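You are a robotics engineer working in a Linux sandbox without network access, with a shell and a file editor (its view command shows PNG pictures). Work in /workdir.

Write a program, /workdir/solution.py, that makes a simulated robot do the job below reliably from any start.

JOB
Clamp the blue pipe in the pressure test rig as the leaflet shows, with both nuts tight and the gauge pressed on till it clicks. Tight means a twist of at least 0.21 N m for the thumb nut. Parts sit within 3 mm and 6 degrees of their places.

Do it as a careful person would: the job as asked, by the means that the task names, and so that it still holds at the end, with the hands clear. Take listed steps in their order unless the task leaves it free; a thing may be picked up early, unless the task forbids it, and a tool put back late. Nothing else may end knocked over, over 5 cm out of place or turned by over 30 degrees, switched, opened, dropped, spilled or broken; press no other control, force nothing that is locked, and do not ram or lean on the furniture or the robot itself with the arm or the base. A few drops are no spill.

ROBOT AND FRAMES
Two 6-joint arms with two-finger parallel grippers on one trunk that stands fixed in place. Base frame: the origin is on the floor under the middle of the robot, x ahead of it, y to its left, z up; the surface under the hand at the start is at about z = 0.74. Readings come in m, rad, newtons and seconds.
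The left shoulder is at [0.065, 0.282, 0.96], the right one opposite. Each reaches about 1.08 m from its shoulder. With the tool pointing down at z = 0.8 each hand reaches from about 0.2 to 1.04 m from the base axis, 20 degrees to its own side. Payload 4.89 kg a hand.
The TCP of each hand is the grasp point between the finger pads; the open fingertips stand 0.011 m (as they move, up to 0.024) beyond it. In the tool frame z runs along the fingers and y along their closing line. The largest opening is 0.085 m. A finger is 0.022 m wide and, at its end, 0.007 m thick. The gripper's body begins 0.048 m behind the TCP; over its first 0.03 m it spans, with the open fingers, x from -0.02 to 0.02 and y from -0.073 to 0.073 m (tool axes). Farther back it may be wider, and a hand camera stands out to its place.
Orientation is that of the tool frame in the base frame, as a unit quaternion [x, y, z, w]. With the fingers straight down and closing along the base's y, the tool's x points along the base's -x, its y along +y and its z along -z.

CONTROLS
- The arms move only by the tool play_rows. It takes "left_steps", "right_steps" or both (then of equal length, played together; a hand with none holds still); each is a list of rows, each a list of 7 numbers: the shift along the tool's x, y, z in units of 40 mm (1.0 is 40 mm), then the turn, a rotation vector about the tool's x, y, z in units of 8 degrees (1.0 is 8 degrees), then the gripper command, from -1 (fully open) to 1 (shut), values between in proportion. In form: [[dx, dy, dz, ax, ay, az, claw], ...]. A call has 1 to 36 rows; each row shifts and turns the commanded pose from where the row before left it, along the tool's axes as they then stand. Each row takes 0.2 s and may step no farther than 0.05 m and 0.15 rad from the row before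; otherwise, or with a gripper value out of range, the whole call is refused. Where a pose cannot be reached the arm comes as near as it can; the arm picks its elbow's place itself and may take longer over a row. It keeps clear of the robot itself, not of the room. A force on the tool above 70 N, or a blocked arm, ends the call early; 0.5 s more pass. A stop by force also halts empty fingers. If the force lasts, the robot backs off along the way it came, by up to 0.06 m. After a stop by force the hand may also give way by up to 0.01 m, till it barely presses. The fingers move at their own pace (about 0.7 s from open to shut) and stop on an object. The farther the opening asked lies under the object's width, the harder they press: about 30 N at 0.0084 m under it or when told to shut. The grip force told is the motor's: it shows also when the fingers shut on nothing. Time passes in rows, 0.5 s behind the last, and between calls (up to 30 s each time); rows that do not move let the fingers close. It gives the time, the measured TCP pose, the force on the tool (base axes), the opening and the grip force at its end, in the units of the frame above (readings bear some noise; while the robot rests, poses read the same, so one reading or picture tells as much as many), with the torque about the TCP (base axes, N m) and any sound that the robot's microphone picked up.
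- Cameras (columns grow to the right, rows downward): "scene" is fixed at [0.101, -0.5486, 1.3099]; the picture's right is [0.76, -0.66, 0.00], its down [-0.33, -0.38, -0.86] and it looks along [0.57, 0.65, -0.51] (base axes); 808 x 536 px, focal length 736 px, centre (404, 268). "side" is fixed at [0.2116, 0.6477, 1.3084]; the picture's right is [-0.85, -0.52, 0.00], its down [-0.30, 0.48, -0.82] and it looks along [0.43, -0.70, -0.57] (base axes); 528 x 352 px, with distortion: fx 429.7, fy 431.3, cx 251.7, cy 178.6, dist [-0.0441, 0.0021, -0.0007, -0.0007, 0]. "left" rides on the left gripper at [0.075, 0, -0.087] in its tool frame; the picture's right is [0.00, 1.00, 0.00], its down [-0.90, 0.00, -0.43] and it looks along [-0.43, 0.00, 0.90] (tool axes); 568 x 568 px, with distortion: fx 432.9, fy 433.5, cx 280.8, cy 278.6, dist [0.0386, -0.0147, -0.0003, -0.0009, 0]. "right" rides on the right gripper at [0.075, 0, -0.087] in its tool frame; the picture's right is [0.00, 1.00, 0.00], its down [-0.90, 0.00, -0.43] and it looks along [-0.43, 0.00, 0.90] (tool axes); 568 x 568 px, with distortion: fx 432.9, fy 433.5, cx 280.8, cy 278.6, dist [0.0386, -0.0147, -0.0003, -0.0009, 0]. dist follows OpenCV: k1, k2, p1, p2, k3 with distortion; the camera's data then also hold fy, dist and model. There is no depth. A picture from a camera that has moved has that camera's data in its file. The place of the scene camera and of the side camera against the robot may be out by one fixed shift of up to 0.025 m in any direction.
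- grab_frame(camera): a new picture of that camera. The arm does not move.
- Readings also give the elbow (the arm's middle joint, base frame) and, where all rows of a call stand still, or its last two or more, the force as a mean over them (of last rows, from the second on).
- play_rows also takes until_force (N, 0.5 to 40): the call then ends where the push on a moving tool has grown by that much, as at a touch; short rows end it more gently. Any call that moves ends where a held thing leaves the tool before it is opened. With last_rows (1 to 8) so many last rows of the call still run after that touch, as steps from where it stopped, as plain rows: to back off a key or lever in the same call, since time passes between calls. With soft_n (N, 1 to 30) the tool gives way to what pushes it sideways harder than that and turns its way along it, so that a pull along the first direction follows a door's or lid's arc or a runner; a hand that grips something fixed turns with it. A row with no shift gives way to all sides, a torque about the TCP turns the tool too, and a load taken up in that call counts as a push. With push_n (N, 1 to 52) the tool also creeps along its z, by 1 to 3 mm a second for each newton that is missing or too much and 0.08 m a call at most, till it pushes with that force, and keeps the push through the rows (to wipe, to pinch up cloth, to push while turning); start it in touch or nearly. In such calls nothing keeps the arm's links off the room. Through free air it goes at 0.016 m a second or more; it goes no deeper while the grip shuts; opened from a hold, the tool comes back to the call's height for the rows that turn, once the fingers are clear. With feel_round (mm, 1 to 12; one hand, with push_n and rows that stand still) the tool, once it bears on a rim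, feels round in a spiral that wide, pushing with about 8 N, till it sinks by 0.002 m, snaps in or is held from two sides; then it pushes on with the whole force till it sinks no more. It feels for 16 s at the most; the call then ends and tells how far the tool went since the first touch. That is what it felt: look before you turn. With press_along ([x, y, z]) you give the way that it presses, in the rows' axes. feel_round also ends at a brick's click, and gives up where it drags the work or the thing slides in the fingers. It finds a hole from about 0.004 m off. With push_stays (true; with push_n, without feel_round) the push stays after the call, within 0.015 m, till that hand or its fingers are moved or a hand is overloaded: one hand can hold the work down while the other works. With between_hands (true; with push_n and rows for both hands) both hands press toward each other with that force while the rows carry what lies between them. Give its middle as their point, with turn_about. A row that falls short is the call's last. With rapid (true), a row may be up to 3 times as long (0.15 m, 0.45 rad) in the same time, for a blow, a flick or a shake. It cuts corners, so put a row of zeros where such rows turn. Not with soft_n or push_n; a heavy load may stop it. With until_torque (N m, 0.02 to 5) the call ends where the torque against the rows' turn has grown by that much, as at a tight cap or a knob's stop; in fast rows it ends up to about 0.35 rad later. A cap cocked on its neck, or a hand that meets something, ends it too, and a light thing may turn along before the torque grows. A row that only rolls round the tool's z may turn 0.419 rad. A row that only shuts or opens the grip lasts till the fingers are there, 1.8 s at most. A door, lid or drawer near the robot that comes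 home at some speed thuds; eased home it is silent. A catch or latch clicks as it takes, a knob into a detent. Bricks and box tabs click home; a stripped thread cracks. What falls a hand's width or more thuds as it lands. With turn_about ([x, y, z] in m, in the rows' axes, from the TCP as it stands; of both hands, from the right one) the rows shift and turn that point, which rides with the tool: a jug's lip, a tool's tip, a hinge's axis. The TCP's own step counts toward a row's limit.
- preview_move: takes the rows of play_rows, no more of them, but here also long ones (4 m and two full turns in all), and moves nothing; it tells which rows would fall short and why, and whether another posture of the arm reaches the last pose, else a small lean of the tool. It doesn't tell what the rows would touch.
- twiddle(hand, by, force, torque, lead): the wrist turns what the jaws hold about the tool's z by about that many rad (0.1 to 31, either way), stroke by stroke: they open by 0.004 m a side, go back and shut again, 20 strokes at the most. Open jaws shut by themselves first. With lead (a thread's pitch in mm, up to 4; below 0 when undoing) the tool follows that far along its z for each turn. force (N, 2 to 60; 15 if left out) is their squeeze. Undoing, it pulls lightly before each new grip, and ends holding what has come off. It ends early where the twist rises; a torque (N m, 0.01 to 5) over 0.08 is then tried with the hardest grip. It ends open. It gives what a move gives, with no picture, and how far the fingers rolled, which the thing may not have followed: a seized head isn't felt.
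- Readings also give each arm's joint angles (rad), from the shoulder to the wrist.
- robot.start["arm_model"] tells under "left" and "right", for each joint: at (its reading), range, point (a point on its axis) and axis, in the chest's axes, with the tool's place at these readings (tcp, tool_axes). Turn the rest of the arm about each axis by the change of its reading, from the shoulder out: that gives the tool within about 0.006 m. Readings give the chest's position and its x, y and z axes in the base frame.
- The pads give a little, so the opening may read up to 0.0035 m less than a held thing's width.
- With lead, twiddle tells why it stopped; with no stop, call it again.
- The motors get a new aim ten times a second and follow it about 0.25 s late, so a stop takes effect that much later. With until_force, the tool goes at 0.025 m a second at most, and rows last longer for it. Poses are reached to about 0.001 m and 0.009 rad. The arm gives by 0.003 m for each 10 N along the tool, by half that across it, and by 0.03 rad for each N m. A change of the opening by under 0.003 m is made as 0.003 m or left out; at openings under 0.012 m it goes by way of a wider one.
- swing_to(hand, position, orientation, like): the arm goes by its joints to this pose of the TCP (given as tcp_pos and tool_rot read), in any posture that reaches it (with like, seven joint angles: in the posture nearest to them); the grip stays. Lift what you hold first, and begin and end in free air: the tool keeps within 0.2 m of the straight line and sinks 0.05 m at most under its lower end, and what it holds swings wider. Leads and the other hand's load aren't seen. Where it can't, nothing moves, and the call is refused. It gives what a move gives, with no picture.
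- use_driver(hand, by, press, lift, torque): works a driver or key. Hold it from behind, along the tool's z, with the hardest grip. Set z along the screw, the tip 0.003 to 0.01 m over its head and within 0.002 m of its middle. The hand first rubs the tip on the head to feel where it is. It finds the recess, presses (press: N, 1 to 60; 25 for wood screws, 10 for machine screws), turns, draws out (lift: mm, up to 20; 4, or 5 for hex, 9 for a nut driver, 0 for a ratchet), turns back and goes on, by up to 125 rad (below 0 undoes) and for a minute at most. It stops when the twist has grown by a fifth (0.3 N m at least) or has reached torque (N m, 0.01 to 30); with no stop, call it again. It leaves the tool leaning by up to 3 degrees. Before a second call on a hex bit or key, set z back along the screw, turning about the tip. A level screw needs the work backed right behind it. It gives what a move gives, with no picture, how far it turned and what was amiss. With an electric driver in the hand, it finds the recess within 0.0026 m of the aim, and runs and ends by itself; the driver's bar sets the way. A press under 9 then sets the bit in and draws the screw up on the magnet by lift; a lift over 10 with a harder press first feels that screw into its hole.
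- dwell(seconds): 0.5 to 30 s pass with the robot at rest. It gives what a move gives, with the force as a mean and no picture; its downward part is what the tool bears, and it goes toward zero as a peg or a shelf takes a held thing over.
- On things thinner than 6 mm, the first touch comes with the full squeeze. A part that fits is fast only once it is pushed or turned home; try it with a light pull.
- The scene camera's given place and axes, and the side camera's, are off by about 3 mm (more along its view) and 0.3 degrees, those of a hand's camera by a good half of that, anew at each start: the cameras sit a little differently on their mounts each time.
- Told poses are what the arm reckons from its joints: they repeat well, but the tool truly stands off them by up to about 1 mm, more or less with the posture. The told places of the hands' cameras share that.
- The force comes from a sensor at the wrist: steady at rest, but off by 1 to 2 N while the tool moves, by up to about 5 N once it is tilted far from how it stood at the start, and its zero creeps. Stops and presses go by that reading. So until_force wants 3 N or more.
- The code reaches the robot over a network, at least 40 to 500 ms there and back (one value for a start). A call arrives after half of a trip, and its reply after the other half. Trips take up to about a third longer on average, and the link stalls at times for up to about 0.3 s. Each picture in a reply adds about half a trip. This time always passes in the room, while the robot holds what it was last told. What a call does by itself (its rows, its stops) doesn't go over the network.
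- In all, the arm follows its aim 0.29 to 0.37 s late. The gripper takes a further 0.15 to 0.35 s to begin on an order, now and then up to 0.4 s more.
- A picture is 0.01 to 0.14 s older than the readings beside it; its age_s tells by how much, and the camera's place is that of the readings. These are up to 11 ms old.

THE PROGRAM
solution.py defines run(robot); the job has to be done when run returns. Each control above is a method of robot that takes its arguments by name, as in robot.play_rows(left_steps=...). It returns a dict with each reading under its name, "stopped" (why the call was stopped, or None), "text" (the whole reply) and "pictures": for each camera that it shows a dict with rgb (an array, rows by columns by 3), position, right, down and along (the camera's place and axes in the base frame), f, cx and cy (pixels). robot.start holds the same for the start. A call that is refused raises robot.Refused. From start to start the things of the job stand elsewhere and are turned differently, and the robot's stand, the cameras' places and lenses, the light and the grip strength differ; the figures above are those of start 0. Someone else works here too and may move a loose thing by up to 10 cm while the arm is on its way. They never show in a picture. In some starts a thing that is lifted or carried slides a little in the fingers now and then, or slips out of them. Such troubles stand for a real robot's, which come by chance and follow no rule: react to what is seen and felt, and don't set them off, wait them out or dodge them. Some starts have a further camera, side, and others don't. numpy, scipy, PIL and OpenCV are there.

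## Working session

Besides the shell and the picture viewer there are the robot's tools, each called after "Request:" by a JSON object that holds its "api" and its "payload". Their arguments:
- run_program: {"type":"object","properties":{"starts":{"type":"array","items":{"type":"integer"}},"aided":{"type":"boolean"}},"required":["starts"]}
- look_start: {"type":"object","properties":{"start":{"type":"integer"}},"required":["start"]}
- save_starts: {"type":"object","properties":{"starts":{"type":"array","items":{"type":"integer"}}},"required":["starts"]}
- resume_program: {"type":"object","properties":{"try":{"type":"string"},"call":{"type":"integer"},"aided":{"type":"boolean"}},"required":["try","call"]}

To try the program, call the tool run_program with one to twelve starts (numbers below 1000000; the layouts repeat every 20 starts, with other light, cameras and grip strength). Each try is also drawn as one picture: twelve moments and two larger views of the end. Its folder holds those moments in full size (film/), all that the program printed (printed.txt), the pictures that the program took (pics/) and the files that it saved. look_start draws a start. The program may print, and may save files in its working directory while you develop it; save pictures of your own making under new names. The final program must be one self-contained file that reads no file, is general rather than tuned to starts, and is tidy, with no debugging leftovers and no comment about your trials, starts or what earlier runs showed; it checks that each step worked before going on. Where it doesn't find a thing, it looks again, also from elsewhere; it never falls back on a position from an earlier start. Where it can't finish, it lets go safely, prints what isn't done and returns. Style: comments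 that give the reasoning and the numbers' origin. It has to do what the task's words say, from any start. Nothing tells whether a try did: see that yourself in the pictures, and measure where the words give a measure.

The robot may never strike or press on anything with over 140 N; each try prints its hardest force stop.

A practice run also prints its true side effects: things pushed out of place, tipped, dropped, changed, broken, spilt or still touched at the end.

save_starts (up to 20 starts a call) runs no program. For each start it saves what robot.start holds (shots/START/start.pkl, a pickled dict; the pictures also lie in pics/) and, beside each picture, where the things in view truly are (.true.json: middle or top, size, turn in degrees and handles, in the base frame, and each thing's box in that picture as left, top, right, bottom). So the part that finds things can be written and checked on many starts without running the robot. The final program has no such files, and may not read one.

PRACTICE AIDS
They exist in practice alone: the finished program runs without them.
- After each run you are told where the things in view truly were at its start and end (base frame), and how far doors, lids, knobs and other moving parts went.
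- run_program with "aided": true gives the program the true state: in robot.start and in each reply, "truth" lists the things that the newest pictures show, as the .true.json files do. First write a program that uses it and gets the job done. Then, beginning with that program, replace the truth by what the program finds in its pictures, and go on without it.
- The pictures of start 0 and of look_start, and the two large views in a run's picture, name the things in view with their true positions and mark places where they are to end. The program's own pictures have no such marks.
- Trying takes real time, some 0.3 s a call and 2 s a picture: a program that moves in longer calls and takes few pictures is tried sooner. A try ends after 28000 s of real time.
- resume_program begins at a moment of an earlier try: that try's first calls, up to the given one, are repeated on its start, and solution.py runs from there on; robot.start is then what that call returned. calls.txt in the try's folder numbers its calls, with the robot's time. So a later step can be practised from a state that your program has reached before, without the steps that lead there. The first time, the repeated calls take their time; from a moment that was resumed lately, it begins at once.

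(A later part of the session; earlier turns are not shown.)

```bash
cd /workdir; cat build.sh; wc -l src/*.py; cat src/a_geometry.py src/b_shapes.py
```

```text
#!/bin/sh
cd /workdir/src; cat a_geometry.py b_shapes.py c_vision.py d_hand.py e_grips.py f_bench.py g_job.py $@ > ../solution.py
   66 src/a_geometry.py
  158 src/b_shapes.py
  333 src/c_vision.py
  181 src/d_hand.py
   76 src/e_grips.py
  138 src/f_bench.py
  300 src/g_job.py
   83 src/z_debug.py
 1335 total
from collections import namedtuple
from contextlib import suppress

import cv2
import numpy as np
from scipy.ndimage import map_coordinates
from scipy.spatial import cKDTree
from scipy.spatial.transform import Rotation

MM = 0.001
TABLE = 0.74


class Mishap(Exception):
    """One attempt went wrong; after a new look another may do."""


class GiveUp(Exception):
    """The job can't be finished."""


def pose(at=(0, 0, 0), yaw=0.0, pitch=0.0):
    """A 4 x 4 pose: pitched about its y, then turned about the vertical."""
    out = np.eye(4)
    out[:3, :3] = Rotation.from_euler("ZY", [yaw, pitch]).as_matrix()
    out[:3, 3] = at
    return out


def shifted(frame, by):
    """The pose moved along the base's axes."""
    return pose(by) @ frame


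def at_height(frame, z):
    return shifted(frame, (0, 0, z - frame[2, 3]))


def carry(frame, points):
    """Points given in a frame, as seen from outside it."""
    return points @ frame[:3, :3].T + frame[:3, 3]


def yaw_of(frame):
    """Heading of a frame, read from its y axis, which pitching leaves level."""
    return np.arctan2(-frame[0, 1], frame[1, 1])


def pitch_of(frame):
    """Pitch of a frame whose y axis is level."""
    return np.arctan2(-frame[2, 0], frame[2, 2])


def wrap(angle, period=2 * np.pi):
    return (angle + period / 2) % period - period / 2


def apart(a, b):
    """Level distance between two poses."""
    return np.hypot(*(a[:2, 3] - b[:2, 3]))


def tilt_of(frame):
    return np.arccos(np.clip(frame[2, 2], -1, 1))


# What a surface looks like. PLAIN is the table's own grey, which bare metal shares; ANY tells nothing.
PLAIN, RED, BLUE, BRASS, DARK, WHITE, METAL, ANY = range(8)


class Solid:
    """An upright cylinder (size: its radius) or box (its half sides) with round holes (x, radius); given in mm."""

    def __init__(self, colour, low, high, size, at=(0, 0), holes=()):
        self.colour, self.low, self.high = colour, low * MM, high * MM
        self.round = np.isscalar(size)
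        self.size = np.multiply(size, MM)
        self.at = np.multiply(at, MM)
        self.holes = [(x * MM, radius * MM) for x, radius in holes]

    def hit(self, eye, ray):
        """How far each ray goes till it meets the solid; infinite if it misses. Both come axis by axis."""
        x, y = eye[0] - float(self.at[0]), eye[1] - float(self.at[1])

        def slab(low, high, start, way):
            a, b = (low - start) / way, (high - start) / way
            return np.minimum(a, b), np.maximum(a, b)

        def tube(x, radius):
            square = ray[0] * ray[0] + ray[1] * ray[1]
            middle = -(x * ray[0] + y * ray[1]) / square
            half = np.sqrt(middle * middle - (x * x + y * y - radius * radius) / square)
            return middle - half, middle + half

        with np.errstate(all="ignore"):
            spans = [slab(self.low, self.high, eye[2], ray[2])]
            if self.round:
                spans.append(tube(x, float(self.size)))
            else:
                spans += [slab(-half, half, start, way) for half, start, way in zip(self.size.tolist(), (x, y), ray)]
            enter, leave = spans[0]
            for first, last in spans[1:]:
                enter, leave = np.maximum(enter, first), np.minimum(leave, last)
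            for along, radius in self.holes:
                first, last = tube(x - along, radius)
                enter = np.where((first < enter) & (enter < last), last, enter)
            return np.where((enter < leave) & (leave > 0), enter, np.inf)

    def outline(self, eye, pitch):
        """Points `pitch` apart on all edges that could show from the eye, and the edges' directions there."""
        pieces = []

        def line(start, end):
            count = max(1, int(np.linalg.norm(np.subtract(end, start)) / pitch))
            way = np.subtract(end, start)
            pieces.append((start + np.outer((np.arange(count) + 0.5) / count, way), np.tile(way, (count, 1))))

        for along, radius in self.holes + [(0, self.size)] * self.round:
            angle = np.linspace(0, 2 * np.pi, max(12, int(2 * np.pi * radius / pitch)), endpoint=False)
            cos, sin = np.cos(angle), np.sin(angle)
            for z in (self.low, self.high):
                pieces.append((np.c_[along + radius * cos, radius * sin, z + 0 * cos], np.c_[-sin, cos, 0 * cos]))
        if self.round:
            x, y = eye[:2] - self.at
            spread = np.arccos(min(1, self.size / np.hypot(x, y)))
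            corners = [self.size * np.array([np.cos(a), np.sin(a)]) for a in np.arctan2(y, x) + (-spread, spread)]
        else:
            corners = [self.size * signs for signs in [(1, 1), (1, -1), (-1, -1), (-1, 1)]]
            for k in range(4):
                for z in (self.low, self.high):
                    line((*corners[k - 1], z), (*corners[k], z))
        for corner in corners:
            line((*corner, self.low), (*corner, self.high))
        points, ways = (np.vstack(part) for part in zip(*pieces))
        return points + (*self.at, 0), ways / np.linalg.norm(ways, axis=1, keepdims=True)

    def skin(self):
        """Points on the edges and, 12 mm apart, on a box's top and round a cylinder's side."""
        points = [self.outline(np.array([1, 0, 0]), 6 * MM)[0]]
        if self.round:
            rim = points[0][points[0][:, 2] == self.low]
            points += [rim + (0, 0, rise) for rise in np.arange(12 * MM, self.high - self.low, 12 * MM)]
        else:
            x, y = np.meshgrid(*(np.arange(-half, half, 12 * MM) for half in self.size))
            points.append(np.c_[x.ravel(), y.ravel(), np.zeros(x.size)] + (*self.at, self.high))
        return np.vstack(points)


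RODS = (-47, 47)
SHAPES = {
    "pads": [Solid(DARK, -10.9, 26.4, (11, 0.5), (-0.75, y)) for y in (-43.1, 43.1)],
    "base": [Solid(BLUE, 2, 17, (74.8, 41.8)), Solid(BLUE, 0, 18, (74, 41)), Solid(ANY, 18, 46, 20)]
            + [Solid(ANY, 18, 150, 4.5, (x, 0)) for x in RODS] + [Solid(METAL, 150, 179.7, 3.8, (x, 0)) for x in RODS],
    "ring": [Solid(DARK, 0.3, 9.8, 26.8, holes=[(0, 20)])],
    "pipe": [Solid(BLUE, 0.5, 109.6, 24.8, holes=[(0, 20.5)])],
    "plug": [Solid(METAL, 0, 14, 19.5), Solid(DARK, 14, 17.4, 27), Solid(METAL, 17.4, 22.3, 26.95), Solid(METAL, 22.3, 24, 24.5),
             Solid(BRASS, 24, 50.3, 4.7)],
    "bar": [Solid(RED, 0.9, 11.8, (63.5, 17.8), holes=[(-47, 5), (0, 6), (47, 5)])],
    "nut": [Solid(BRASS, 0, 4.3, 9, holes=[(0, 4.2)]), Solid(BRASS, 4.3, 14.5, 13.78, holes=[(0, 4.2)])],
    "gauge": [Solid(BRASS, 0, 18, 10.5), Solid(BRASS, 18, 28, 7), Solid(DARK, 28, 49.9, 24.6), Solid(WHITE, 49, 50, 22.6)],
    "holder": [Solid(DARK, 0, 8, 30), Solid(ANY, 8, 22, 4.5)],
    "leaflet": [Solid(ANY, -3, -0.3, (153, 210), (104, 134)), Solid(METAL, -1, -0.2, (38, 65)), Solid(BLUE, -1, -0.1, (34, 60.5)),
                Solid(RED, -1, 0, (14.5, 51)), Solid(DARK, -1, 0.1, 20), Solid(BRASS, -1, 0.1, 10.5, (0, -38)),
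                Solid(BRASS, -1, 0.1, 10.5, (0, 38))],
}
# The colour by which a thing is spotted, and the height and radius (mm) of the patch that has it.
MARKS = dict(base=([BLUE], 15, 65), leaflet=([BLUE], 0, 45), bar=([RED], 6, 38), pipe=([BLUE], 55, 35),
             gauge=([DARK, WHITE], 39, 24), holder=([DARK], 5, 30), ring=([DARK], 5, 20), plug=([BRASS], 38, 7), nut=([BRASS], 9, 14))
TWO_WAY = ("ring", "pipe", "bar")
SKINS = {kind: np.vstack([(0, 0, 0)] + [solid.skin() for solid in solids]) for kind, solids in SHAPES.items()}


def cast(solids, frames, eye, rays):
    """Depth and colour of what each ray meets, for a stack of poses of the solids."""
    turns = frames[:, :3, :3].astype(np.float32)
    start = np.einsum("kji,kj->ik", turns, (eye - frames[:, :3, 3]).astype(np.float32))[:, :, None]
    ways = [turns[:, :, axis] @ rays.T.astype(np.float32) for axis in range(3)]
    depth = np.full(ways[0].shape, np.inf, np.float32)
    colour = np.full(depth.shape, PLAIN, np.int8)
    for solid in solids:
        reach = solid.hit(start, ways)
        colour[reach < depth] = solid.colour
        depth = np.minimum(depth, reach)
    return depth, colour


def fingertip(opening):
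    """How far the fingertips stand beyond the TCP; they swing on 57 mm links."""
    return 0.0246 - 0.057 * (1 - np.sqrt(1 - ((opening / 2 - 0.0055) / 0.057) ** 2))


def fingers(opening):
    """Boxes in the hand's frame that cover, with a margin, what the hand hides from its camera."""
    half, tip = opening / 2 / MM, -fingertip(opening) / MM
    solids = [Solid(ANY, 60, 80, (22, 60))]
    for depth, inner, outer, low, high in [(12.5, half - 1, half + 9, tip - 1.5, tip + 40),
                                           (14, half, half + 16, tip + 20, tip + 50),
                                           (20, 0.7 * half, half + 22, tip + 42, 65),
                                           (18, half + 15, 0.8 * half + 45, tip + 48, 65)]:
        solids += [Solid(ANY, low, high, (depth, (outer - inner) / 2), (0, sign * (inner + outer) / 2)) for sign in (-1, 1)]
    return solids


class Thing:
    """A shape at a pose. Its frame lies at the middle of its foot."""

    def __init__(self, kind, frame):
        self.kind, self.frame, self.solids = kind, frame, SHAPES[kind]

    def at(self, frame):
        return Thing(self.kind, frame)

    @property
    def skin(self):
        return carry(self.frame, SKINS[self.kind])

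    @property
    def middle(self):
        return carry(self.frame, np.array([0, 0, SKINS[self.kind][:, 2].max() / 2]))

    def turned_over(self):
        return self.at(self.frame @ pose((0, 0, SKINS[self.kind][:, 2].max()), pitch=np.pi))
```

```bash
cd /workdir; cat src/c_vision.py
```

```text
# Hue of each paint as (red - green, blue - green) over brightness, once the table is made grey.
HUES = {RED: (0.72, -0.03), BLUE: (-0.16, 0.27), BRASS: (0.21, -0.43)}
BORDER = 8


def ramp(value, low, high):
    return np.clip((value - low) / (high - low), 0, 1)


def twisted(frame, twist):
    """The pose shifted and turned about its own origin by six numbers in the outer axes."""
    out = shifted(frame, twist[:3])
    out[:3, :3] = Rotation.from_rotvec(twist[3:]).as_matrix() @ frame[:3, :3]
    return out


class View:
    """A hand camera's picture, freed of distortion and sorted into colours."""

    def __init__(self, picture, hand, frame, opening):
        self.hand, self.frame, self.fingers = hand, frame, fingers(opening)
        self.focal = np.array([picture["f"], picture["fy"]])
        self.centre = np.array([picture["cx"], picture["cy"]])
        lens = np.vstack([np.c_[np.diag(self.focal), self.centre], (0, 0, 1)])
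        rgb = cv2.undistort(picture["rgb"], lens, np.array(picture["dist"], float)).astype(np.float32)
        self.size = np.array(rgb.shape[1::-1])
        pixels = rgb[::4, ::4].reshape(-1, 3)
        bright = pixels.max(axis=1)
        greyish = (np.ptp(pixels, axis=1) < 0.25 * bright) & (bright > 0.5 * np.percentile(bright, 90))
        self.rgb = cv2.GaussianBlur(rgb / np.median(pixels[greyish], axis=0), (0, 0), 0.8)
        bright = self.rgb.max(axis=2)
        hue = (self.rgb[..., [0, 2]] - self.rgb[..., [1]]) / (bright[..., None] + 0.1)
        # `looks` says from 0 to 1 whether a pixel has a colour; `tints` keeps the shades, so thin edges show in it too.
        self.looks, self.tints = np.zeros((2, ANY + 1, *bright.shape), np.float32)
        for colour, (a, b) in HUES.items():
            share = (hue[..., 0] * a + hue[..., 1] * b) / (a * a + b * b)
            astray = abs(hue[..., 0] * b - hue[..., 1] * a) / (a * a + b * b)
            self.tints[colour] = share * ramp(astray, 0.4, 0.22)
            self.looks[colour] = ramp(self.tints[colour], 0.3, 0.6)
        neutral = ramp(np.hypot(hue[..., 0], hue[..., 1]), 0.2, 0.1)
        self.tints[WHITE] = np.log(bright + 0.1)
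        self.tints[DARK] = -self.tints[WHITE]
        self.looks[DARK] = neutral * ramp(bright, 0.55, 0.38)
        self.looks[WHITE] = neutral * ramp(bright, 0.6, 1.1)
        around = cv2.medianBlur(np.clip(100 * bright[::8, ::8], 0, 255).astype(np.uint8), 21)
        around = cv2.resize(around, bright.shape[::-1]) / 100
        self.looks[PLAIN] = (neutral - self.looks[DARK]) * ramp(bright / (around + 0.01), 1.25, 1.1)
        self.looks[METAL] = neutral - 0.5 * self.looks[DARK]

    @property
    def camera(self):
        return self.frame @ self.hand.mount

    @property
    def eye(self):
        return self.camera[:3, 3]

    def project(self, points):
        """Pixels and depths of points in the base frame."""
        local = carry(np.linalg.inv(self.camera), points)
        return local[..., :2] / np.maximum(local[..., 2:], 0.01) * self.focal + self.centre, local[..., 2]

    def rays(self, pixels):
        return np.c_[(pixels - self.centre) / self.focal, np.ones(len(pixels))] @ self.camera[:3, :3].T

    def inside(self, pixels):
        return np.all((pixels >= BORDER) & (pixels < self.size - BORDER), axis=-1)

    def expect(self, things, pixels):
        """Depth and colour that the fingers and these things should give at these pixels."""
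        rays = self.rays(pixels)
        depth, colour = cast(self.fingers, self.frame[None], self.eye, rays)
        for thing in things:
            reach, paint = cast(thing.solids, thing.frame[None], self.eye, rays)
            depth, colour = np.minimum(reach, depth), np.where(reach < depth, paint, colour)
        return depth[0], colour[0]

    def window(self, middle, radius, count):
        """A grid of about count x count pixels over a ball."""
        pixel, depth = self.project(middle)
        steps = np.linspace(-1, 1, count)
        grid = np.stack(np.meshgrid(steps, steps), axis=2).reshape(-1, 2) @ pose(yaw=0.3)[:2, :2]
        pixels = np.rint(pixel + grid[np.hypot(*grid.T) < 1] * self.focal * 1.2 * radius / max(depth, radius)).astype(int)
        return pixels[self.inside(pixels)]

    def patches(self, kind, others):
        """Middles of the patches of this kind's colour that the known things don't account for."""
        colours, _, radius = MARKS[kind]
        mask = self.looks[colours, ::2, ::2].max(axis=0) - self.looks[PLAIN, ::2, ::2] > 0.4
        mask = cv2.morphologyEx(mask.astype(np.uint8), cv2.MORPH_OPEN, np.ones((2, 2)))
        pixels = 2 * np.argwhere(mask)[:, ::-1]
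        known = np.zeros_like(mask)
        known[mask > 0] = np.isin(self.expect(others, pixels)[1], [*colours, ANY]) | ~self.inside(pixels)
        mask[cv2.dilate(known, np.ones((5, 5))) > 0] = 0
        _, _, stats, middles = cv2.connectedComponentsWithStats(mask)
        depths = (TABLE - self.eye[2]) / np.minimum(self.rays(2 * middles[1:])[:, 2], -0.2)
        sizes = 4 * stats[1:, cv2.CC_STAT_AREA] * (depths / self.focal[0]) ** 2 / (np.pi * (radius * MM) ** 2)
        return [2 * middle for middle, size in zip(middles[1:], sizes) if 0.12 < size < 12]

    def edges(self, thing, others, span):
        """Pair points on the thing's visible edges with the picture's edges up to `span` pixels to either side.

        Gives the points, the edges' normals in the picture, the pixels found and how sure each is."""
        pitch = max(1.5 * MM, 6 * np.linalg.norm(thing.frame[:3, 3] - self.eye) / self.focal[0])
        eye = carry(np.linalg.inv(thing.frame), self.eye)
        local, ways = (np.vstack(part) for part in zip(*(solid.outline(eye, pitch) for solid in thing.solids)))
        pixels, depth = self.project(carry(thing.frame, local))
        normals = (self.project(carry(thing.frame, local + 0.1 * MM * ways))[0] - pixels)[:, ::-1] * (1, -1)
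        normals /= np.linalg.norm(normals, axis=1, keepdims=True) + 1e-9
        sides = [self.expect([thing, *others], pixels + sign * normals) for sign in (-1, 1)]
        # A surface that tells nothing, like the leaflet's print, still does as a background well behind the edge.
        (depth_a, colour_a), (depth_b, colour_b) = [(reach, np.where((colour == ANY) & (reach > depth + 0.04), PLAIN, colour)) for reach, colour in sides]
        keep = (self.inside(pixels) & (depth > 0.03) & (np.maximum(depth_a, depth_b) > depth - 1.5 * MM)
                & (colour_a != colour_b) & (colour_a != ANY) & (colour_b != ANY))
        # The edge is told by the nearer side's colour, unless that is bare metal.
        by_a = np.where(depth_a < depth_b, ~np.isin(colour_a, (METAL, PLAIN)), np.isin(colour_b, (METAL, PLAIN)))
        telling = np.where(by_a, colour_a, colour_b)
        normals = np.where(by_a[:, None], normals, -normals)[keep]
        local, pixels, telling = local[keep], pixels[keep], telling[keep]
        steps = np.arange(-span - 2, span + 2.1, 0.5)
        x, y = np.moveaxis(pixels[:, None] + steps[:, None] * normals[:, None], 2, 0)
        rgb = np.stack([map_coordinates(self.rgb[..., k], [y, x], order=1, mode="nearest") for k in range(3)], axis=2)
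        tint = map_coordinates(self.tints, [telling[:, None] + 0 * x, y, x], order=1, mode="nearest")
        slope = np.linalg.norm(rgb[:, 5:-3] - rgb[:, 3:-5], axis=2)
        ends = ramp(np.maximum(tint[:, :-8], tint[:, 2:-6]) - np.minimum(tint[:, 6:-2], tint[:, 8:]), 0.08, 0.35)
        ends[np.isin(telling, (METAL, PLAIN))] = 0.7
        steps = steps[4:-4]
        peak = (slope[:, 1:-1] >= slope[:, :-2]) & (slope[:, 1:-1] > slope[:, 2:])
        best = 1 + np.argmax(peak * (slope * ends / (1 + (steps / span) ** 2))[:, 1:-1], axis=1)
        rows = np.arange(len(best))
        before, top, after = (slope[rows, best + k] for k in (-1, 0, 1))
        offset = steps[best] + np.clip(0.25 * (before - after) / np.minimum(before - 2 * top + after, -1e-6), -0.25, 0.25)
        sure = peak[rows, best - 1] * ends[rows, best] * ramp(top, 0.01, 0.04)
        return local, normals, pixels + offset[:, None] * normals, sure


def freedom(shift=(0, 0, 0), turn=(0, 0, 0), axes=np.eye(3)):
    """How far a fit may shift (mm) and turn (degrees) a pose along these axes: one twist to a column."""
    return np.kron(np.eye(2), axes) * np.r_[np.multiply(shift, MM), np.radians(turn)]


ON_TABLE = freedom((10, 10, 0), (0, 0, 10))
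FIXED = freedom()


def fit(thing, views, others, free=ON_TABLE, spans=(8, 4, 3), mounting=FIXED):
    """Move a thing till its edges lie on the pictures' edges.

    The camera's mount is fitted along with it, as far as `mounting` lets it shift and turn about the TCP."""
    hand, start, mount = views[0].hand, thing.frame, views[0].hand.mount
    amounts = np.zeros(12)
    for span in spans:
        pairs = [view.edges(thing, others, span) for view in views]
        sure = np.concatenate([pair[3] for pair in pairs])
        if len(sure) < 6:
            break
        for softness in np.geomspace(span / 2, max(0.7, span / 5), 4):
            misses, slopes = [], []
            for view, (local, normals, found, _) in zip(views, pairs):
                points = carry(thing.frame, local)
                pixels, depth = view.project(points)
                misses.append(np.sum((found - pixels) * normals, axis=1))
                pull = np.c_[normals * view.focal, -np.sum(normals * (pixels - view.centre), axis=1)] / depth[:, None]
                pull = pull @ view.camera[:3, :3].T
                axes = view.frame[:3, :3]
                slopes.append(np.c_[np.c_[pull, np.cross(points - thing.frame[:3, 3], pull)] @ free,
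                                    -np.c_[pull @ axes, np.cross(points - view.frame[:3, 3], pull) @ axes] @ mounting])
            miss, slope = np.concatenate(misses), np.vstack(slopes)
            weight = sure / (1 + (miss / softness) ** 2) ** 2
            amounts += np.linalg.solve(slope.T * weight @ slope + np.eye(12), slope.T @ (weight * miss) - amounts)
            thing = thing.at(twisted(start, free @ amounts[:6]))
            hand.mount = twisted(np.eye(4), mounting @ amounts[6:]) @ mount
    return thing


def bounds(thing):
    """Middle and radius of a ball round the thing's coloured solids."""
    colour, height, radius = MARKS[thing.kind]
    return carry(thing.frame, np.array([0, 0, height * MM])), max(1.7 * radius, 20 if thing.kind == "nut" else 40) * MM


def quality(thing, view, others):
    """From 0 to 1: the share of the thing's edges that show, times the share of its paint that does."""
    local, normals, found, sure = view.edges(thing, others, 3)
    pixels, depth = view.project(carry(thing.frame, local))
    edges = (sure > 0.3) & (np.linalg.norm(found - pixels, axis=1) < 0.8 + 0.4 * MM * view.focal[0] / depth)
    pixels = view.window(*bounds(thing), 70)
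    depth, colour = cast(thing.solids, thing.frame[None], view.eye, view.rays(pixels))
    own = (depth[0] < view.expect(others, pixels)[0]) & np.isin(colour[0], MARKS[thing.kind][0])
    paint = view.looks[colour[0], pixels[:, 1], pixels[:, 0]][own]
    return edges.sum() / (len(edges) + 4) * paint.sum() / (len(paint) + 4)


def search(kind, view, pixel, views, others, fallen):
    """Poses in which a thing, spotted at this pixel, best accounts for the colours round it. Best first."""
    random = np.random.default_rng(0)
    count = 400 if fallen else 60
    mark = np.array([0, 0, MARKS[kind][1] * MM])
    ray = view.rays(pixel[None])[0]
    turns = Rotation.from_euler("ZY", np.c_[random.uniform(-np.pi, np.pi, count), np.zeros(count)])
    if kind == "leaflet":
        turns = Rotation.from_euler("ZY", np.c_[random.normal(0, 0.2, count), np.full(count, -np.pi / 3)])
    grounds = np.full(count, TABLE)
    if fallen:
        turns = Rotation.from_euler("ZY", np.c_[random.uniform(-np.pi, np.pi, count), random.uniform(0, np.pi, count)])
        turns = turns * Rotation.from_euler("Z", random.uniform(-np.pi, np.pi, (count, 1)))
        behind = view.expect(others, pixel[None])[0][0]
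        grounds[::2] = max(TABLE, view.eye[2] + behind * ray[2])

    def lowest(turns):
        return (turns.as_matrix()[:, 2] @ SKINS[kind].T).min(axis=1)

    heights = grounds + turns.apply(mark)[:, 2] - lowest(turns)
    marks = view.eye + np.outer((heights - view.eye[2]) / ray[2], ray)
    radius = bounds(Thing(kind, pose()))[1]
    samples = []
    for other in views:
        pixels = other.window(marks.mean(axis=0), 1.3 * radius + np.ptp(marks[:, 2]) / 3, 46)
        depth, colour = other.expect(others, pixels)
        looks = other.looks[:, pixels[:, 1], pixels[:, 0]]
        gain = (looks - looks[colour, np.arange(len(pixels))]) * (colour != ANY)
        gain[ANY] = 0
        samples.append((other.eye, other.rays(pixels), depth, gain))
    for spread in np.geomspace(0.3, 0.03, 7 if fallen else 5):
        fresh = np.arange(count)[:, None] >= count // 10
        marks = marks + random.normal(0, spread * MARKS[kind][2] * MM, (count, 3)) * fresh
        turns = Rotation.from_rotvec(random.normal(0, spread, (count, 3)) * (fallen, fallen, 1) * fresh) * turns
        frames = np.tile(np.eye(4), (count, 1, 1))
        frames[:, :3, :3] = turns.as_matrix()
        frames[:, :3, 3] = np.c_[(marks - turns.apply(mark))[:, :2], grounds - lowest(turns)]
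        scores = np.zeros(count)
        for eye, rays, depth, gain in samples:
            reach, colour = cast(SHAPES[kind], frames, eye, rays)
            scores += np.sum(gain[colour, np.arange(len(rays))] * (reach < depth), axis=1)
        order = np.argsort(-scores)
        kept = np.tile(order[:count // 10], 10)
        marks, turns, grounds = marks[kept], turns[kept], grounds[kept]
    return frames[order]


def showing(views, point):
    """The views that show a point past the fingers, those that have it nearest their free middle first."""
    ranked = []
    for view in views:
        pixel, depth = view.project(point)
        if depth > 0.05 and view.inside(pixel) and np.isinf(view.expect([], pixel[None])[0][0]):
            ranked.append((depth * (1 + np.linalg.norm(pixel / view.size - (0.5, 0.35))), view))
    return [view for _, view in sorted(ranked, key=lambda entry: entry[0])]


def levelled(thing, flipped, ground):
    """The thing about its middle turned upright, or upside down, and set on the table."""
    upright = thing.at(pose((*thing.middle[:2], ground), np.arctan2(thing.frame[1, 0], thing.frame[0, 0])))
    return upright.turned_over() if flipped else upright


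def judge(thing, views, others):
    """Quality of a match over the views that frame the thing, each allowed the millimetre by which the arm is off."""
    skin = thing.skin
    skin = skin[np.linalg.norm(skin - bounds(thing)[0], axis=1) < 1.1 * bounds(thing)[1]]
    framed = np.array([ramp(view.inside(view.project(skin)[0]).mean(), 0.3, 0.8) for view in views])
    qualities = [quality(fit(thing, [view], others, freedom((0.3, 0.3, 0.3)), (3,)), view, others) for view in views]
    return framed @ qualities / max(1, framed.sum())


def either_way_up(thing, views, others):
    """A level thing fitted upright or upside down, whichever suits, and its quality.

    A nut's outline is the same both ways, but lies 4 mm lower when it is upside down. So a
    match also loses by how far a fit of free height moves it off its ground."""
    ground = thing.skin[:, 2].min()
    scored = []
    for flipped in (False,) if thing.kind in TWO_WAY else (False, True):
        level = fit(levelled(thing, flipped, ground), views, others, spans=(12, 6, 3))
        rise = fit(level, views, others, freedom((5, 5, 5)), (5, 3)).frame[2, 3] - level.frame[2, 3]
        score = judge(level, views, others)
        scored.append((score - 0.04 * abs(rise) / MM, score, level))
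    _, score, level = max(scored, key=lambda entry: entry[0])
    return level, score


def match(kind, view, pixel, views, others, fallen):
    """The best pose of a thing spotted at a pixel, and its quality."""
    frames = search(kind, view, pixel, views[:2], others, fallen)
    if not fallen:
        thing = fit(Thing(kind, frames[0]), views, others, spans=(6, 3))
        return thing, judge(thing, views, others)
    distinct = []
    for frame in frames[:100]:
        if len(distinct) < 4 and all(frame[:3, 2] @ other[:3, 2] < 0.9 for other in distinct):
            distinct.append(frame)
    tilted = [fit(Thing(kind, frame), views, others, freedom((5, 5, 1), (8, 8, 8)), (8, 5, 3)) for frame in distinct]
    thing, score = max(((thing, judge(thing, views, others)) for thing in tilted), key=lambda entry: entry[1])
    ground = carry(frames[0], SKINS[kind])[:, 2].min()
    level, level_score = either_way_up(levelled(thing, False, ground), views, others)
    # A free pose always fits a little better than a level one, the more so the less it differs from it.
    if level_score > score - (0.3 if abs(thing.frame[2, 2]) > 0.985 else 0.12):
        return level, level_score
    if kind in TWO_WAY and thing.frame[2, 2] < 0:
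        thing = thing.turned_over()
    return thing, score


def find(kind, views, others, fallen=False):
    """The best match for a kind of thing among all that the known things leave unexplained, and its quality."""
    best, tried = (None, 0.0), []
    for view in views:
        for pixel in view.patches(kind, others):
            ray = view.rays(pixel[None])[0]
            spot = view.eye + ray * (TABLE + (44 if kind == "leaflet" else MARKS[kind][1]) * MM - view.eye[2]) / ray[2]
            if not (0.15 < spot[0] < 1.1 and abs(spot[1]) < 0.75 and ray[2] < 0):
                continue
            if any(np.linalg.norm(spot - other) < max(0.4 * MARKS[kind][2], 6) * MM for other in tried):
                continue
            tried.append(spot)
            found = match(kind, view, pixel, showing(views, spot)[:3] or [view], others, fallen)
            best = max(best, found, key=lambda entry: entry[1])
    return best


def in_fingers(thing, view, others):
    """A held thing fitted where it was, or where it may have slid or swung to, and its quality."""
    axes = view.frame[:3, :3]
    pads = carry(view.frame, np.array([0, 0, -15 * MM]))
    best = (thing, 0.0)
    for swing, slide in [(swing, slide) for swing in (0, -12, 12, -25, 25) for slide in (0, 5, 10)]:
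        about = pose(pads)
        start = shifted(twisted(about, np.r_[0, 0, 0, axes[:, 1] * np.radians(swing)]) @ np.linalg.inv(about) @ thing.frame, (0, 0, -slide * MM))
        found = fit(thing.at(start), [view], others, freedom((3, 0.3, 3), (0.3, 3, 0.3), axes), (10, 6, 3, 3))
        best = max(best, (found, quality(found, view, others)), key=lambda entry: entry[1])
        if best[1] > 0.6:
            break
    return best
```

```bash
cd /workdir; cat src/d_hand.py src/e_grips.py
```

```text
# The hand's frame here is the tool frame stood upright: z up the fingers, x away from the camera.
UPRIGHT = np.diag([-1.0, 1.0, -1.0])
WIDEST = 0.085


def hand_boxes(opening):
    """The hand as boxes (back, front, half width, underside): fingers, links, body, cable bracket, camera and its arm."""
    half, tip = opening / 2 / MM, -fingertip(opening) / MM
    return MM * np.array([(-11, 11, half + 8, tip), (-14, 14, half + 15, tip + 22), (-20, 20, half + 24, 20),
                          (-20, 20, 63 + half / 4, 40), (28, 53, 16, 83), (-98, -62, 13, 82), (-62, -30, 6, 95)])


class Hand:
    """One arm, driven in poses of the base frame."""

    def __init__(self, robot, side):
        self.robot, self.side = robot, side
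        self.sign = 1 if side == "left" else -1
        self.shoulder = np.array(robot.start["chest position"]) + robot.start["arm_model"][side]["point"][0]
        self.reply = robot.start
        self.aim = self.measured()
        self.opening = min(WIDEST, self.read("grip_width"))
        # The camera as the robot's data give it: 75 mm out, 87 mm up, looking 25.5 degrees inward. Refined by sight.
        self.mount = pose((-0.075, 0, 0.087), 0, np.radians(180 - 25.5)) @ pose(yaw=np.pi / 2)
        self.calibrated = False
        self.load = None  # the held thing, posed in the hand's frame
        self.heard = ""

    def read(self, name):
        return self.reply[f"{self.side}_{name}"]

    def measured(self):
        frame = pose(self.read("tcp_pos"))
        frame[:3, :3] = Rotation.from_quat(self.read("tool_rot")).as_matrix() @ UPRIGHT
        return frame

    def held(self, frame):
        """The load as it would stand with the hand at this pose."""
        return self.load.at(frame @ self.load.frame)

    def heading(self, at):
        """Direction of the arm's plane when the wrist is at this place, 0.133 m to its inner side."""
        x, y = at[:2] - self.shoulder[:2]
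        return np.arctan2(y, x) + self.sign * np.arcsin(min(1, 0.133 / np.hypot(x, y)))

    def wrist(self, frame):
        """The wrist's joints by the arm's model: 0.242 m up the tool, then 0.1 m back, then 0.133 m aside."""
        centre = frame[:3, 3] + 0.242 * frame[:3, 2]
        aside = pose(yaw=self.heading(centre))[:3, 1]
        back = np.cross(frame[:3, 2], aside)
        second = centre + 0.1 * back / np.linalg.norm(back)
        return np.array([centre, second, second + self.sign * 0.133 * aside])

    def spare_reach(self, frame):
        """What is left of the 0.817 m of upper arm and forearm."""
        return 0.817 - np.linalg.norm(self.wrist(frame)[2] - self.shoulder)

    def roll(self, frame):
        """How far the last joint is rolled from its middle; it ends at 3.05 rad either way."""
        centre, second, _ = self.wrist(frame)
        x, y, _ = (second - centre) @ frame[:3, :3]
        return np.arctan2(y, -x)

    def facing(self, at, roll=0.0):
        """The upright pose at a place with this roll."""
        return pose(at, self.heading(np.asarray(at)) + roll)

    def within_reach(self, frame):
        """The pose, drawn towards the shoulder till the elbow keeps a slight bend."""
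        inward = (self.shoulder - frame[:3, 3]) * (1, 1, 0)
        for _ in range(100):
            if self.spare_reach(frame) > 0.012:
                break
            frame = shifted(frame, 0.004 * inward / np.linalg.norm(inward))
        return frame

    def clearance(self, frame, opening, points):
        """Least distance between these points and the hand, coming along its fingers, or its wrist."""
        x, y, z = carry(np.linalg.inv(frame), points).T
        back, front, side, under = hand_boxes(opening).T[:, :, None]
        boxes = np.maximum(0, np.maximum(back - x, x - front)) ** 2 + np.maximum(0, abs(y) - side) ** 2 + np.maximum(0, under - z) ** 2
        flange = np.maximum(0, np.hypot(x, y) - 0.038) ** 2 + np.maximum(0, 0.085 - z) ** 2
        joints = np.linalg.norm(points[:, None] - self.wrist(frame), axis=2) - 0.065
        return min(np.sqrt(min(boxes.min(), flange.min())), joints.min())

    def lowest(self, frame, opening):
        """Height of the lowest corner of the hand or its wrist."""
        back, front, side, under = hand_boxes(opening).T
        x, y, z, height = frame[2]
        boxes = height + np.minimum(x * back, x * front) - abs(y) * side + z * under
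        return min(boxes.min(), height + 0.085 * z - 0.038 * np.hypot(x, y), self.wrist(frame)[:, 2].min() - 0.065)

    def _path(self, goal, step):
        """Poses from the aim to the goal; the roll goes round by the joint's middle, never by its end."""
        ends = (self.aim, goal)
        yaws = [self.heading(end[:3, 3]) + self.roll(end) for end in ends]
        first, last = (Rotation.from_matrix((pose(yaw=-yaw) @ end)[:3, :3]) for yaw, end in zip(yaws, ends))
        lean = (first.inv() * last).as_rotvec()
        way = goal[:3, 3] - self.aim[:3, 3]
        turn = abs(yaws[1] - yaws[0]) + np.linalg.norm(lean)
        poses = []
        for share in np.linspace(0, 1, 2 + int(max(np.linalg.norm(way) / step, turn / 0.14))):
            frame = pose(self.aim[:3, 3] + share * way, yaws[0] + share * (yaws[1] - yaws[0]))
            frame[:3, :3] = frame[:3, :3] @ (first * Rotation.from_rotvec(share * lean)).as_matrix()
            poses.append(frame)
        return poses

    def _call(self, control, **arguments):
        try:
            self.reply = getattr(self.robot, control)(**arguments)
        except self.robot.Refused as refusal:
            raise Mishap(f"{control} was refused: {refusal}") from None
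        self.heard += " ".join(line for line in self.reply["text"].split("\n") if line.startswith("heard"))

    def _play(self, rows, **options):
        claw = float(np.clip(1 - 2 * self.opening / WIDEST, -1, 1))
        self._call("play_rows", **{f"{self.side}_steps": [[*map(float, row), claw] for row in rows]}, **options)

    def move(self, goal, step=0.04, rest=0, **options):
        """Go straight to a pose, `step` m a row, with `rest` still rows after. Tells whether it got there."""
        poses = self._path(goal, step)
        rows = []
        for before, after in zip(poses, poses[1:]):
            change = np.linalg.inv(before) @ after
            turn = Rotation.from_matrix(change[:3, :3]).as_rotvec(degrees=True)
            rows.append([*(UPRIGHT @ change[:3, 3] / 0.04), *(UPRIGHT @ turn / 8)])
        rows += [[0] * 6] * rest
        for first in range(0, len(rows), 36):
            self._play(rows[first:first + 36], **options)
            if self.reply["stopped"] or "out of reach" in self.reply["text"]:
                self._note_stop(poses[0], goal)
                return False
        self.aim = self.measured() if "push_n" in options else goal
        return True

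    def _note_stop(self, start, goal):
        """After a touch the robot's aim stays on the line, as far as the tool got; else it is where the tool is."""
        self.aim = self.measured()
        if "on the row's line" in self.reply["text"] and np.allclose(start[:3, :3], goal[:3, :3], atol=0.002):
            way = goal[:3, 3] - start[:3, 3]
            self.aim = shifted(start, way * ((self.aim[:3, 3] - start[:3, 3]) @ way) / (way @ way))

    def go(self, goal, **options):
        """Move through what should be free air; more gently with a load."""
        if not self.move(goal, **{"step": 0.025 if self.load else 0.04, **options}):
            raise Mishap(f"the {self.side} arm was stopped on its way")

    def settle(self, goal):
        """Come down to a pose in free air closely. Joint friction leaves up to 1 mm; most of
        that is taken out on the last 4 mm down, in which the joints keep their way of turning."""
        point = self.load.frame[:3, 3] if self.load else np.zeros(3)
        for rise in (4, 2, 0):
            self.go(shifted(goal, (0, 0, rise * MM)), step=0.015)
            error = carry(self.measured(), point) - carry(self.aim, point)
            if rise and np.hypot(*error[:2]) > 0.4 * MM:
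                self.aim = shifted(self.aim, 0.7 * error)

    def grip(self, opening):
        self.opening = opening
        self._play([[0] * 6])
        return self.read("grip_width")

    def force(self):
        """The force on the tool, as a mean over three still rows."""
        self._play([[0] * 6] * 3)
        return np.array(self.read("mean force"))

    def twiddle(self, **options):
        """Turn what is between the fingers. Gives the angle and whether the torque asked was reached."""
        self._call("twiddle", hand=self.side, **options)
        self.aim, self.opening = self.measured(), self.read("grip_width")
        stopped = self.reply["stopped"]
        if stopped and "twist" not in stopped:
            raise Mishap(stopped)
        return self.reply["fingers rolled"], bool(stopped)

    def look(self):
        picture = self.robot.grab_frame(camera=self.side)["pictures"][self.side]
        return View(picture, self, self.measured(), self.read("grip_width"))


# In mm: the TCP over the foot in an upright grip, the width then held and the opening to come down with; height and
# width of the waist, where a fallen part is taken; the foot over the table as the part meets the rig, as it is let go
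# and as it sits; and the push (N) that brings it there.
Part = namedtuple("Part", "grip width opening waist girth entry released seated push")
PARTS = dict(ring=Part(28.4, 8.5, 22, 5, 54, 46, 42, 18, 6), pipe=Part(100, 48.5, 75, 80, 49, 46, 28, 28, 12),
             plug=Part(53.5, 9.6, 40, 19, 54, 138, 124, 124, 10), bar=Part(26, 36, 60, 6, 36, 180, 148, 148, 8),
             nut=Part(28.5, 27.5, 55, 10, 27.5, 180, 167, 167, 5), gauge=Part(49, 49.5, 75, 39, 49.5, 176, 162, 162, 8))
# Camera down, the camera would meet the table beyond 42 degrees; camera up, the wrist beyond 55.
PITCHES = np.radians([0, -15, 15, -30, 30, -36, 42, -42, 48, 55])
TURNS = np.radians(np.arange(0, 360, 15))

# `hold` is the hand's pose in the thing's frame; the widths (m) are to come with, to ask for and to expect.
Grip = namedtuple("Grip", "thing hold opening asked width bonus")


def upright_grips(thing):
    """Grips along the part's own axis, in which it can go straight on to the rig. The ring is pinched by its wall."""
    part = PARTS[thing.kind]
    hold = pose((0, 21.8 * MM * (thing.kind == "ring"), part.grip * MM))
    if tilt_of(thing.frame) < np.radians(40):
        for turn in (0, np.pi) if thing.kind == "bar" else TURNS:
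            for opening, bonus in [(part.opening, 16), (part.width + 12, 10)]:
                yield Grip(thing.at(thing.frame @ pose(yaw=turn)), hold, opening * MM, 0, part.width * MM, bonus * MM)


def slanted_grips(thing):
    """Grips across the waist with a level closing line: pitching the hand then stands the part up or lays it down."""
    part = PARTS[thing.kind]
    # The rubber ring is held well enough when squeezed by 10 mm.
    asked, width = (44, 44) if thing.kind == "ring" else (0, part.girth)
    for way_up in (thing, thing.turned_over()) if thing.kind in TWO_WAY else (thing,):
        x, y, z = way_up.frame[2, :3]
        for turn in (0, np.pi) if thing.kind == "bar" else TURNS if abs(z) > 0.99 else np.arctan2(y, x) + (0, np.pi):
            turned = way_up.at(way_up.frame @ pose(yaw=turn))
            for pitch in PITCHES:
                about = pose((0, 0, part.waist * MM), 0, pitch - pitch_of(turned.frame))
                # The pads reach past the waist by `bite`, and may sit off their middle to keep a corner off the table.
                for bite, off in [(12, 0), (7, 0), (4, 0), (4, 3), (4, -3), (0, 7), (0, -7)]:
                    hold = about @ pose((off * MM, 0, fingertip(width * MM) - bite * MM))
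                    yield Grip(turned, hold, min(part.girth + 20, 80) * MM, asked * MM, width * MM, (bite - abs(off)) * MM)


def merit(hand, frame, grip, points):
    """How well the hand fits at a pose, as room (m) less a little for roll and lean; -inf if it doesn't fit.

    A hand stays within 0.3 m of its own side, clear of the other, parked one."""
    if (hand.lowest(frame, grip.width) < TABLE + MM or hand.spare_reach(frame) < 0.015 or abs(hand.roll(frame)) > 2.8
            or min(hand.sign * frame[1, 3], hand.sign * hand.wrist(frame)[0, 1]) < -0.3):
        return -np.inf
    room = hand.clearance(frame, grip.opening, points)
    return min(room, 0.015) + grip.bonus - 0.002 * abs(hand.roll(frame)) - 0.01 * tilt_of(frame) if room > 1.5 * MM else -np.inf


def resting(hand, grip, lying, points):
    """Where and how the gripped part is best set down, upright or lying; None if the hand can't.

    The place is the one with most room on the middle of the table, which both hands reach."""
    pitches = [pitch for pitch in ((np.pi / 2, -np.pi / 2) if lying else (0,))
               if PITCHES.min() - 0.05 < wrap(pitch + pitch_of(grip.hold)) < PITCHES.max() + 0.05]
    if not pitches:
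        return None
    spots = np.mgrid[0.44:0.73:0.02, -0.24:0.25:0.02].reshape(2, -1).T
    room = cKDTree(points[:, :2]).query(spots)[0]
    spot = spots[np.argmax(np.minimum(room, 0.18) - 0.1 * np.linalg.norm(spots - (0.58, 0), axis=1))]
    best = (-np.inf, None)
    for yaw in TURNS[::2]:
        thing = grip.thing.at(pose((*spot, 0), yaw, pitches[0]))
        frame = at_height(thing.frame, TABLE - thing.skin[:, 2].min())
        # Slanted fingertips can't get right down round the flat ring; it may be let go 4 mm over the table.
        score = merit(hand, shifted(frame @ grip.hold, (0, 0, 4 * MM * (thing.kind == "ring"))), grip, points)
        if lying:  # the next grip, leaning towards the part's top, has to fit too
            score += merit(hand, pose((*spot, TABLE + 0.04), yaw + np.pi * (pitches[0] < 0), np.radians(50)), grip, points)
        best = max(best, (score, frame), key=lambda entry: entry[0])
    return best[1]
```

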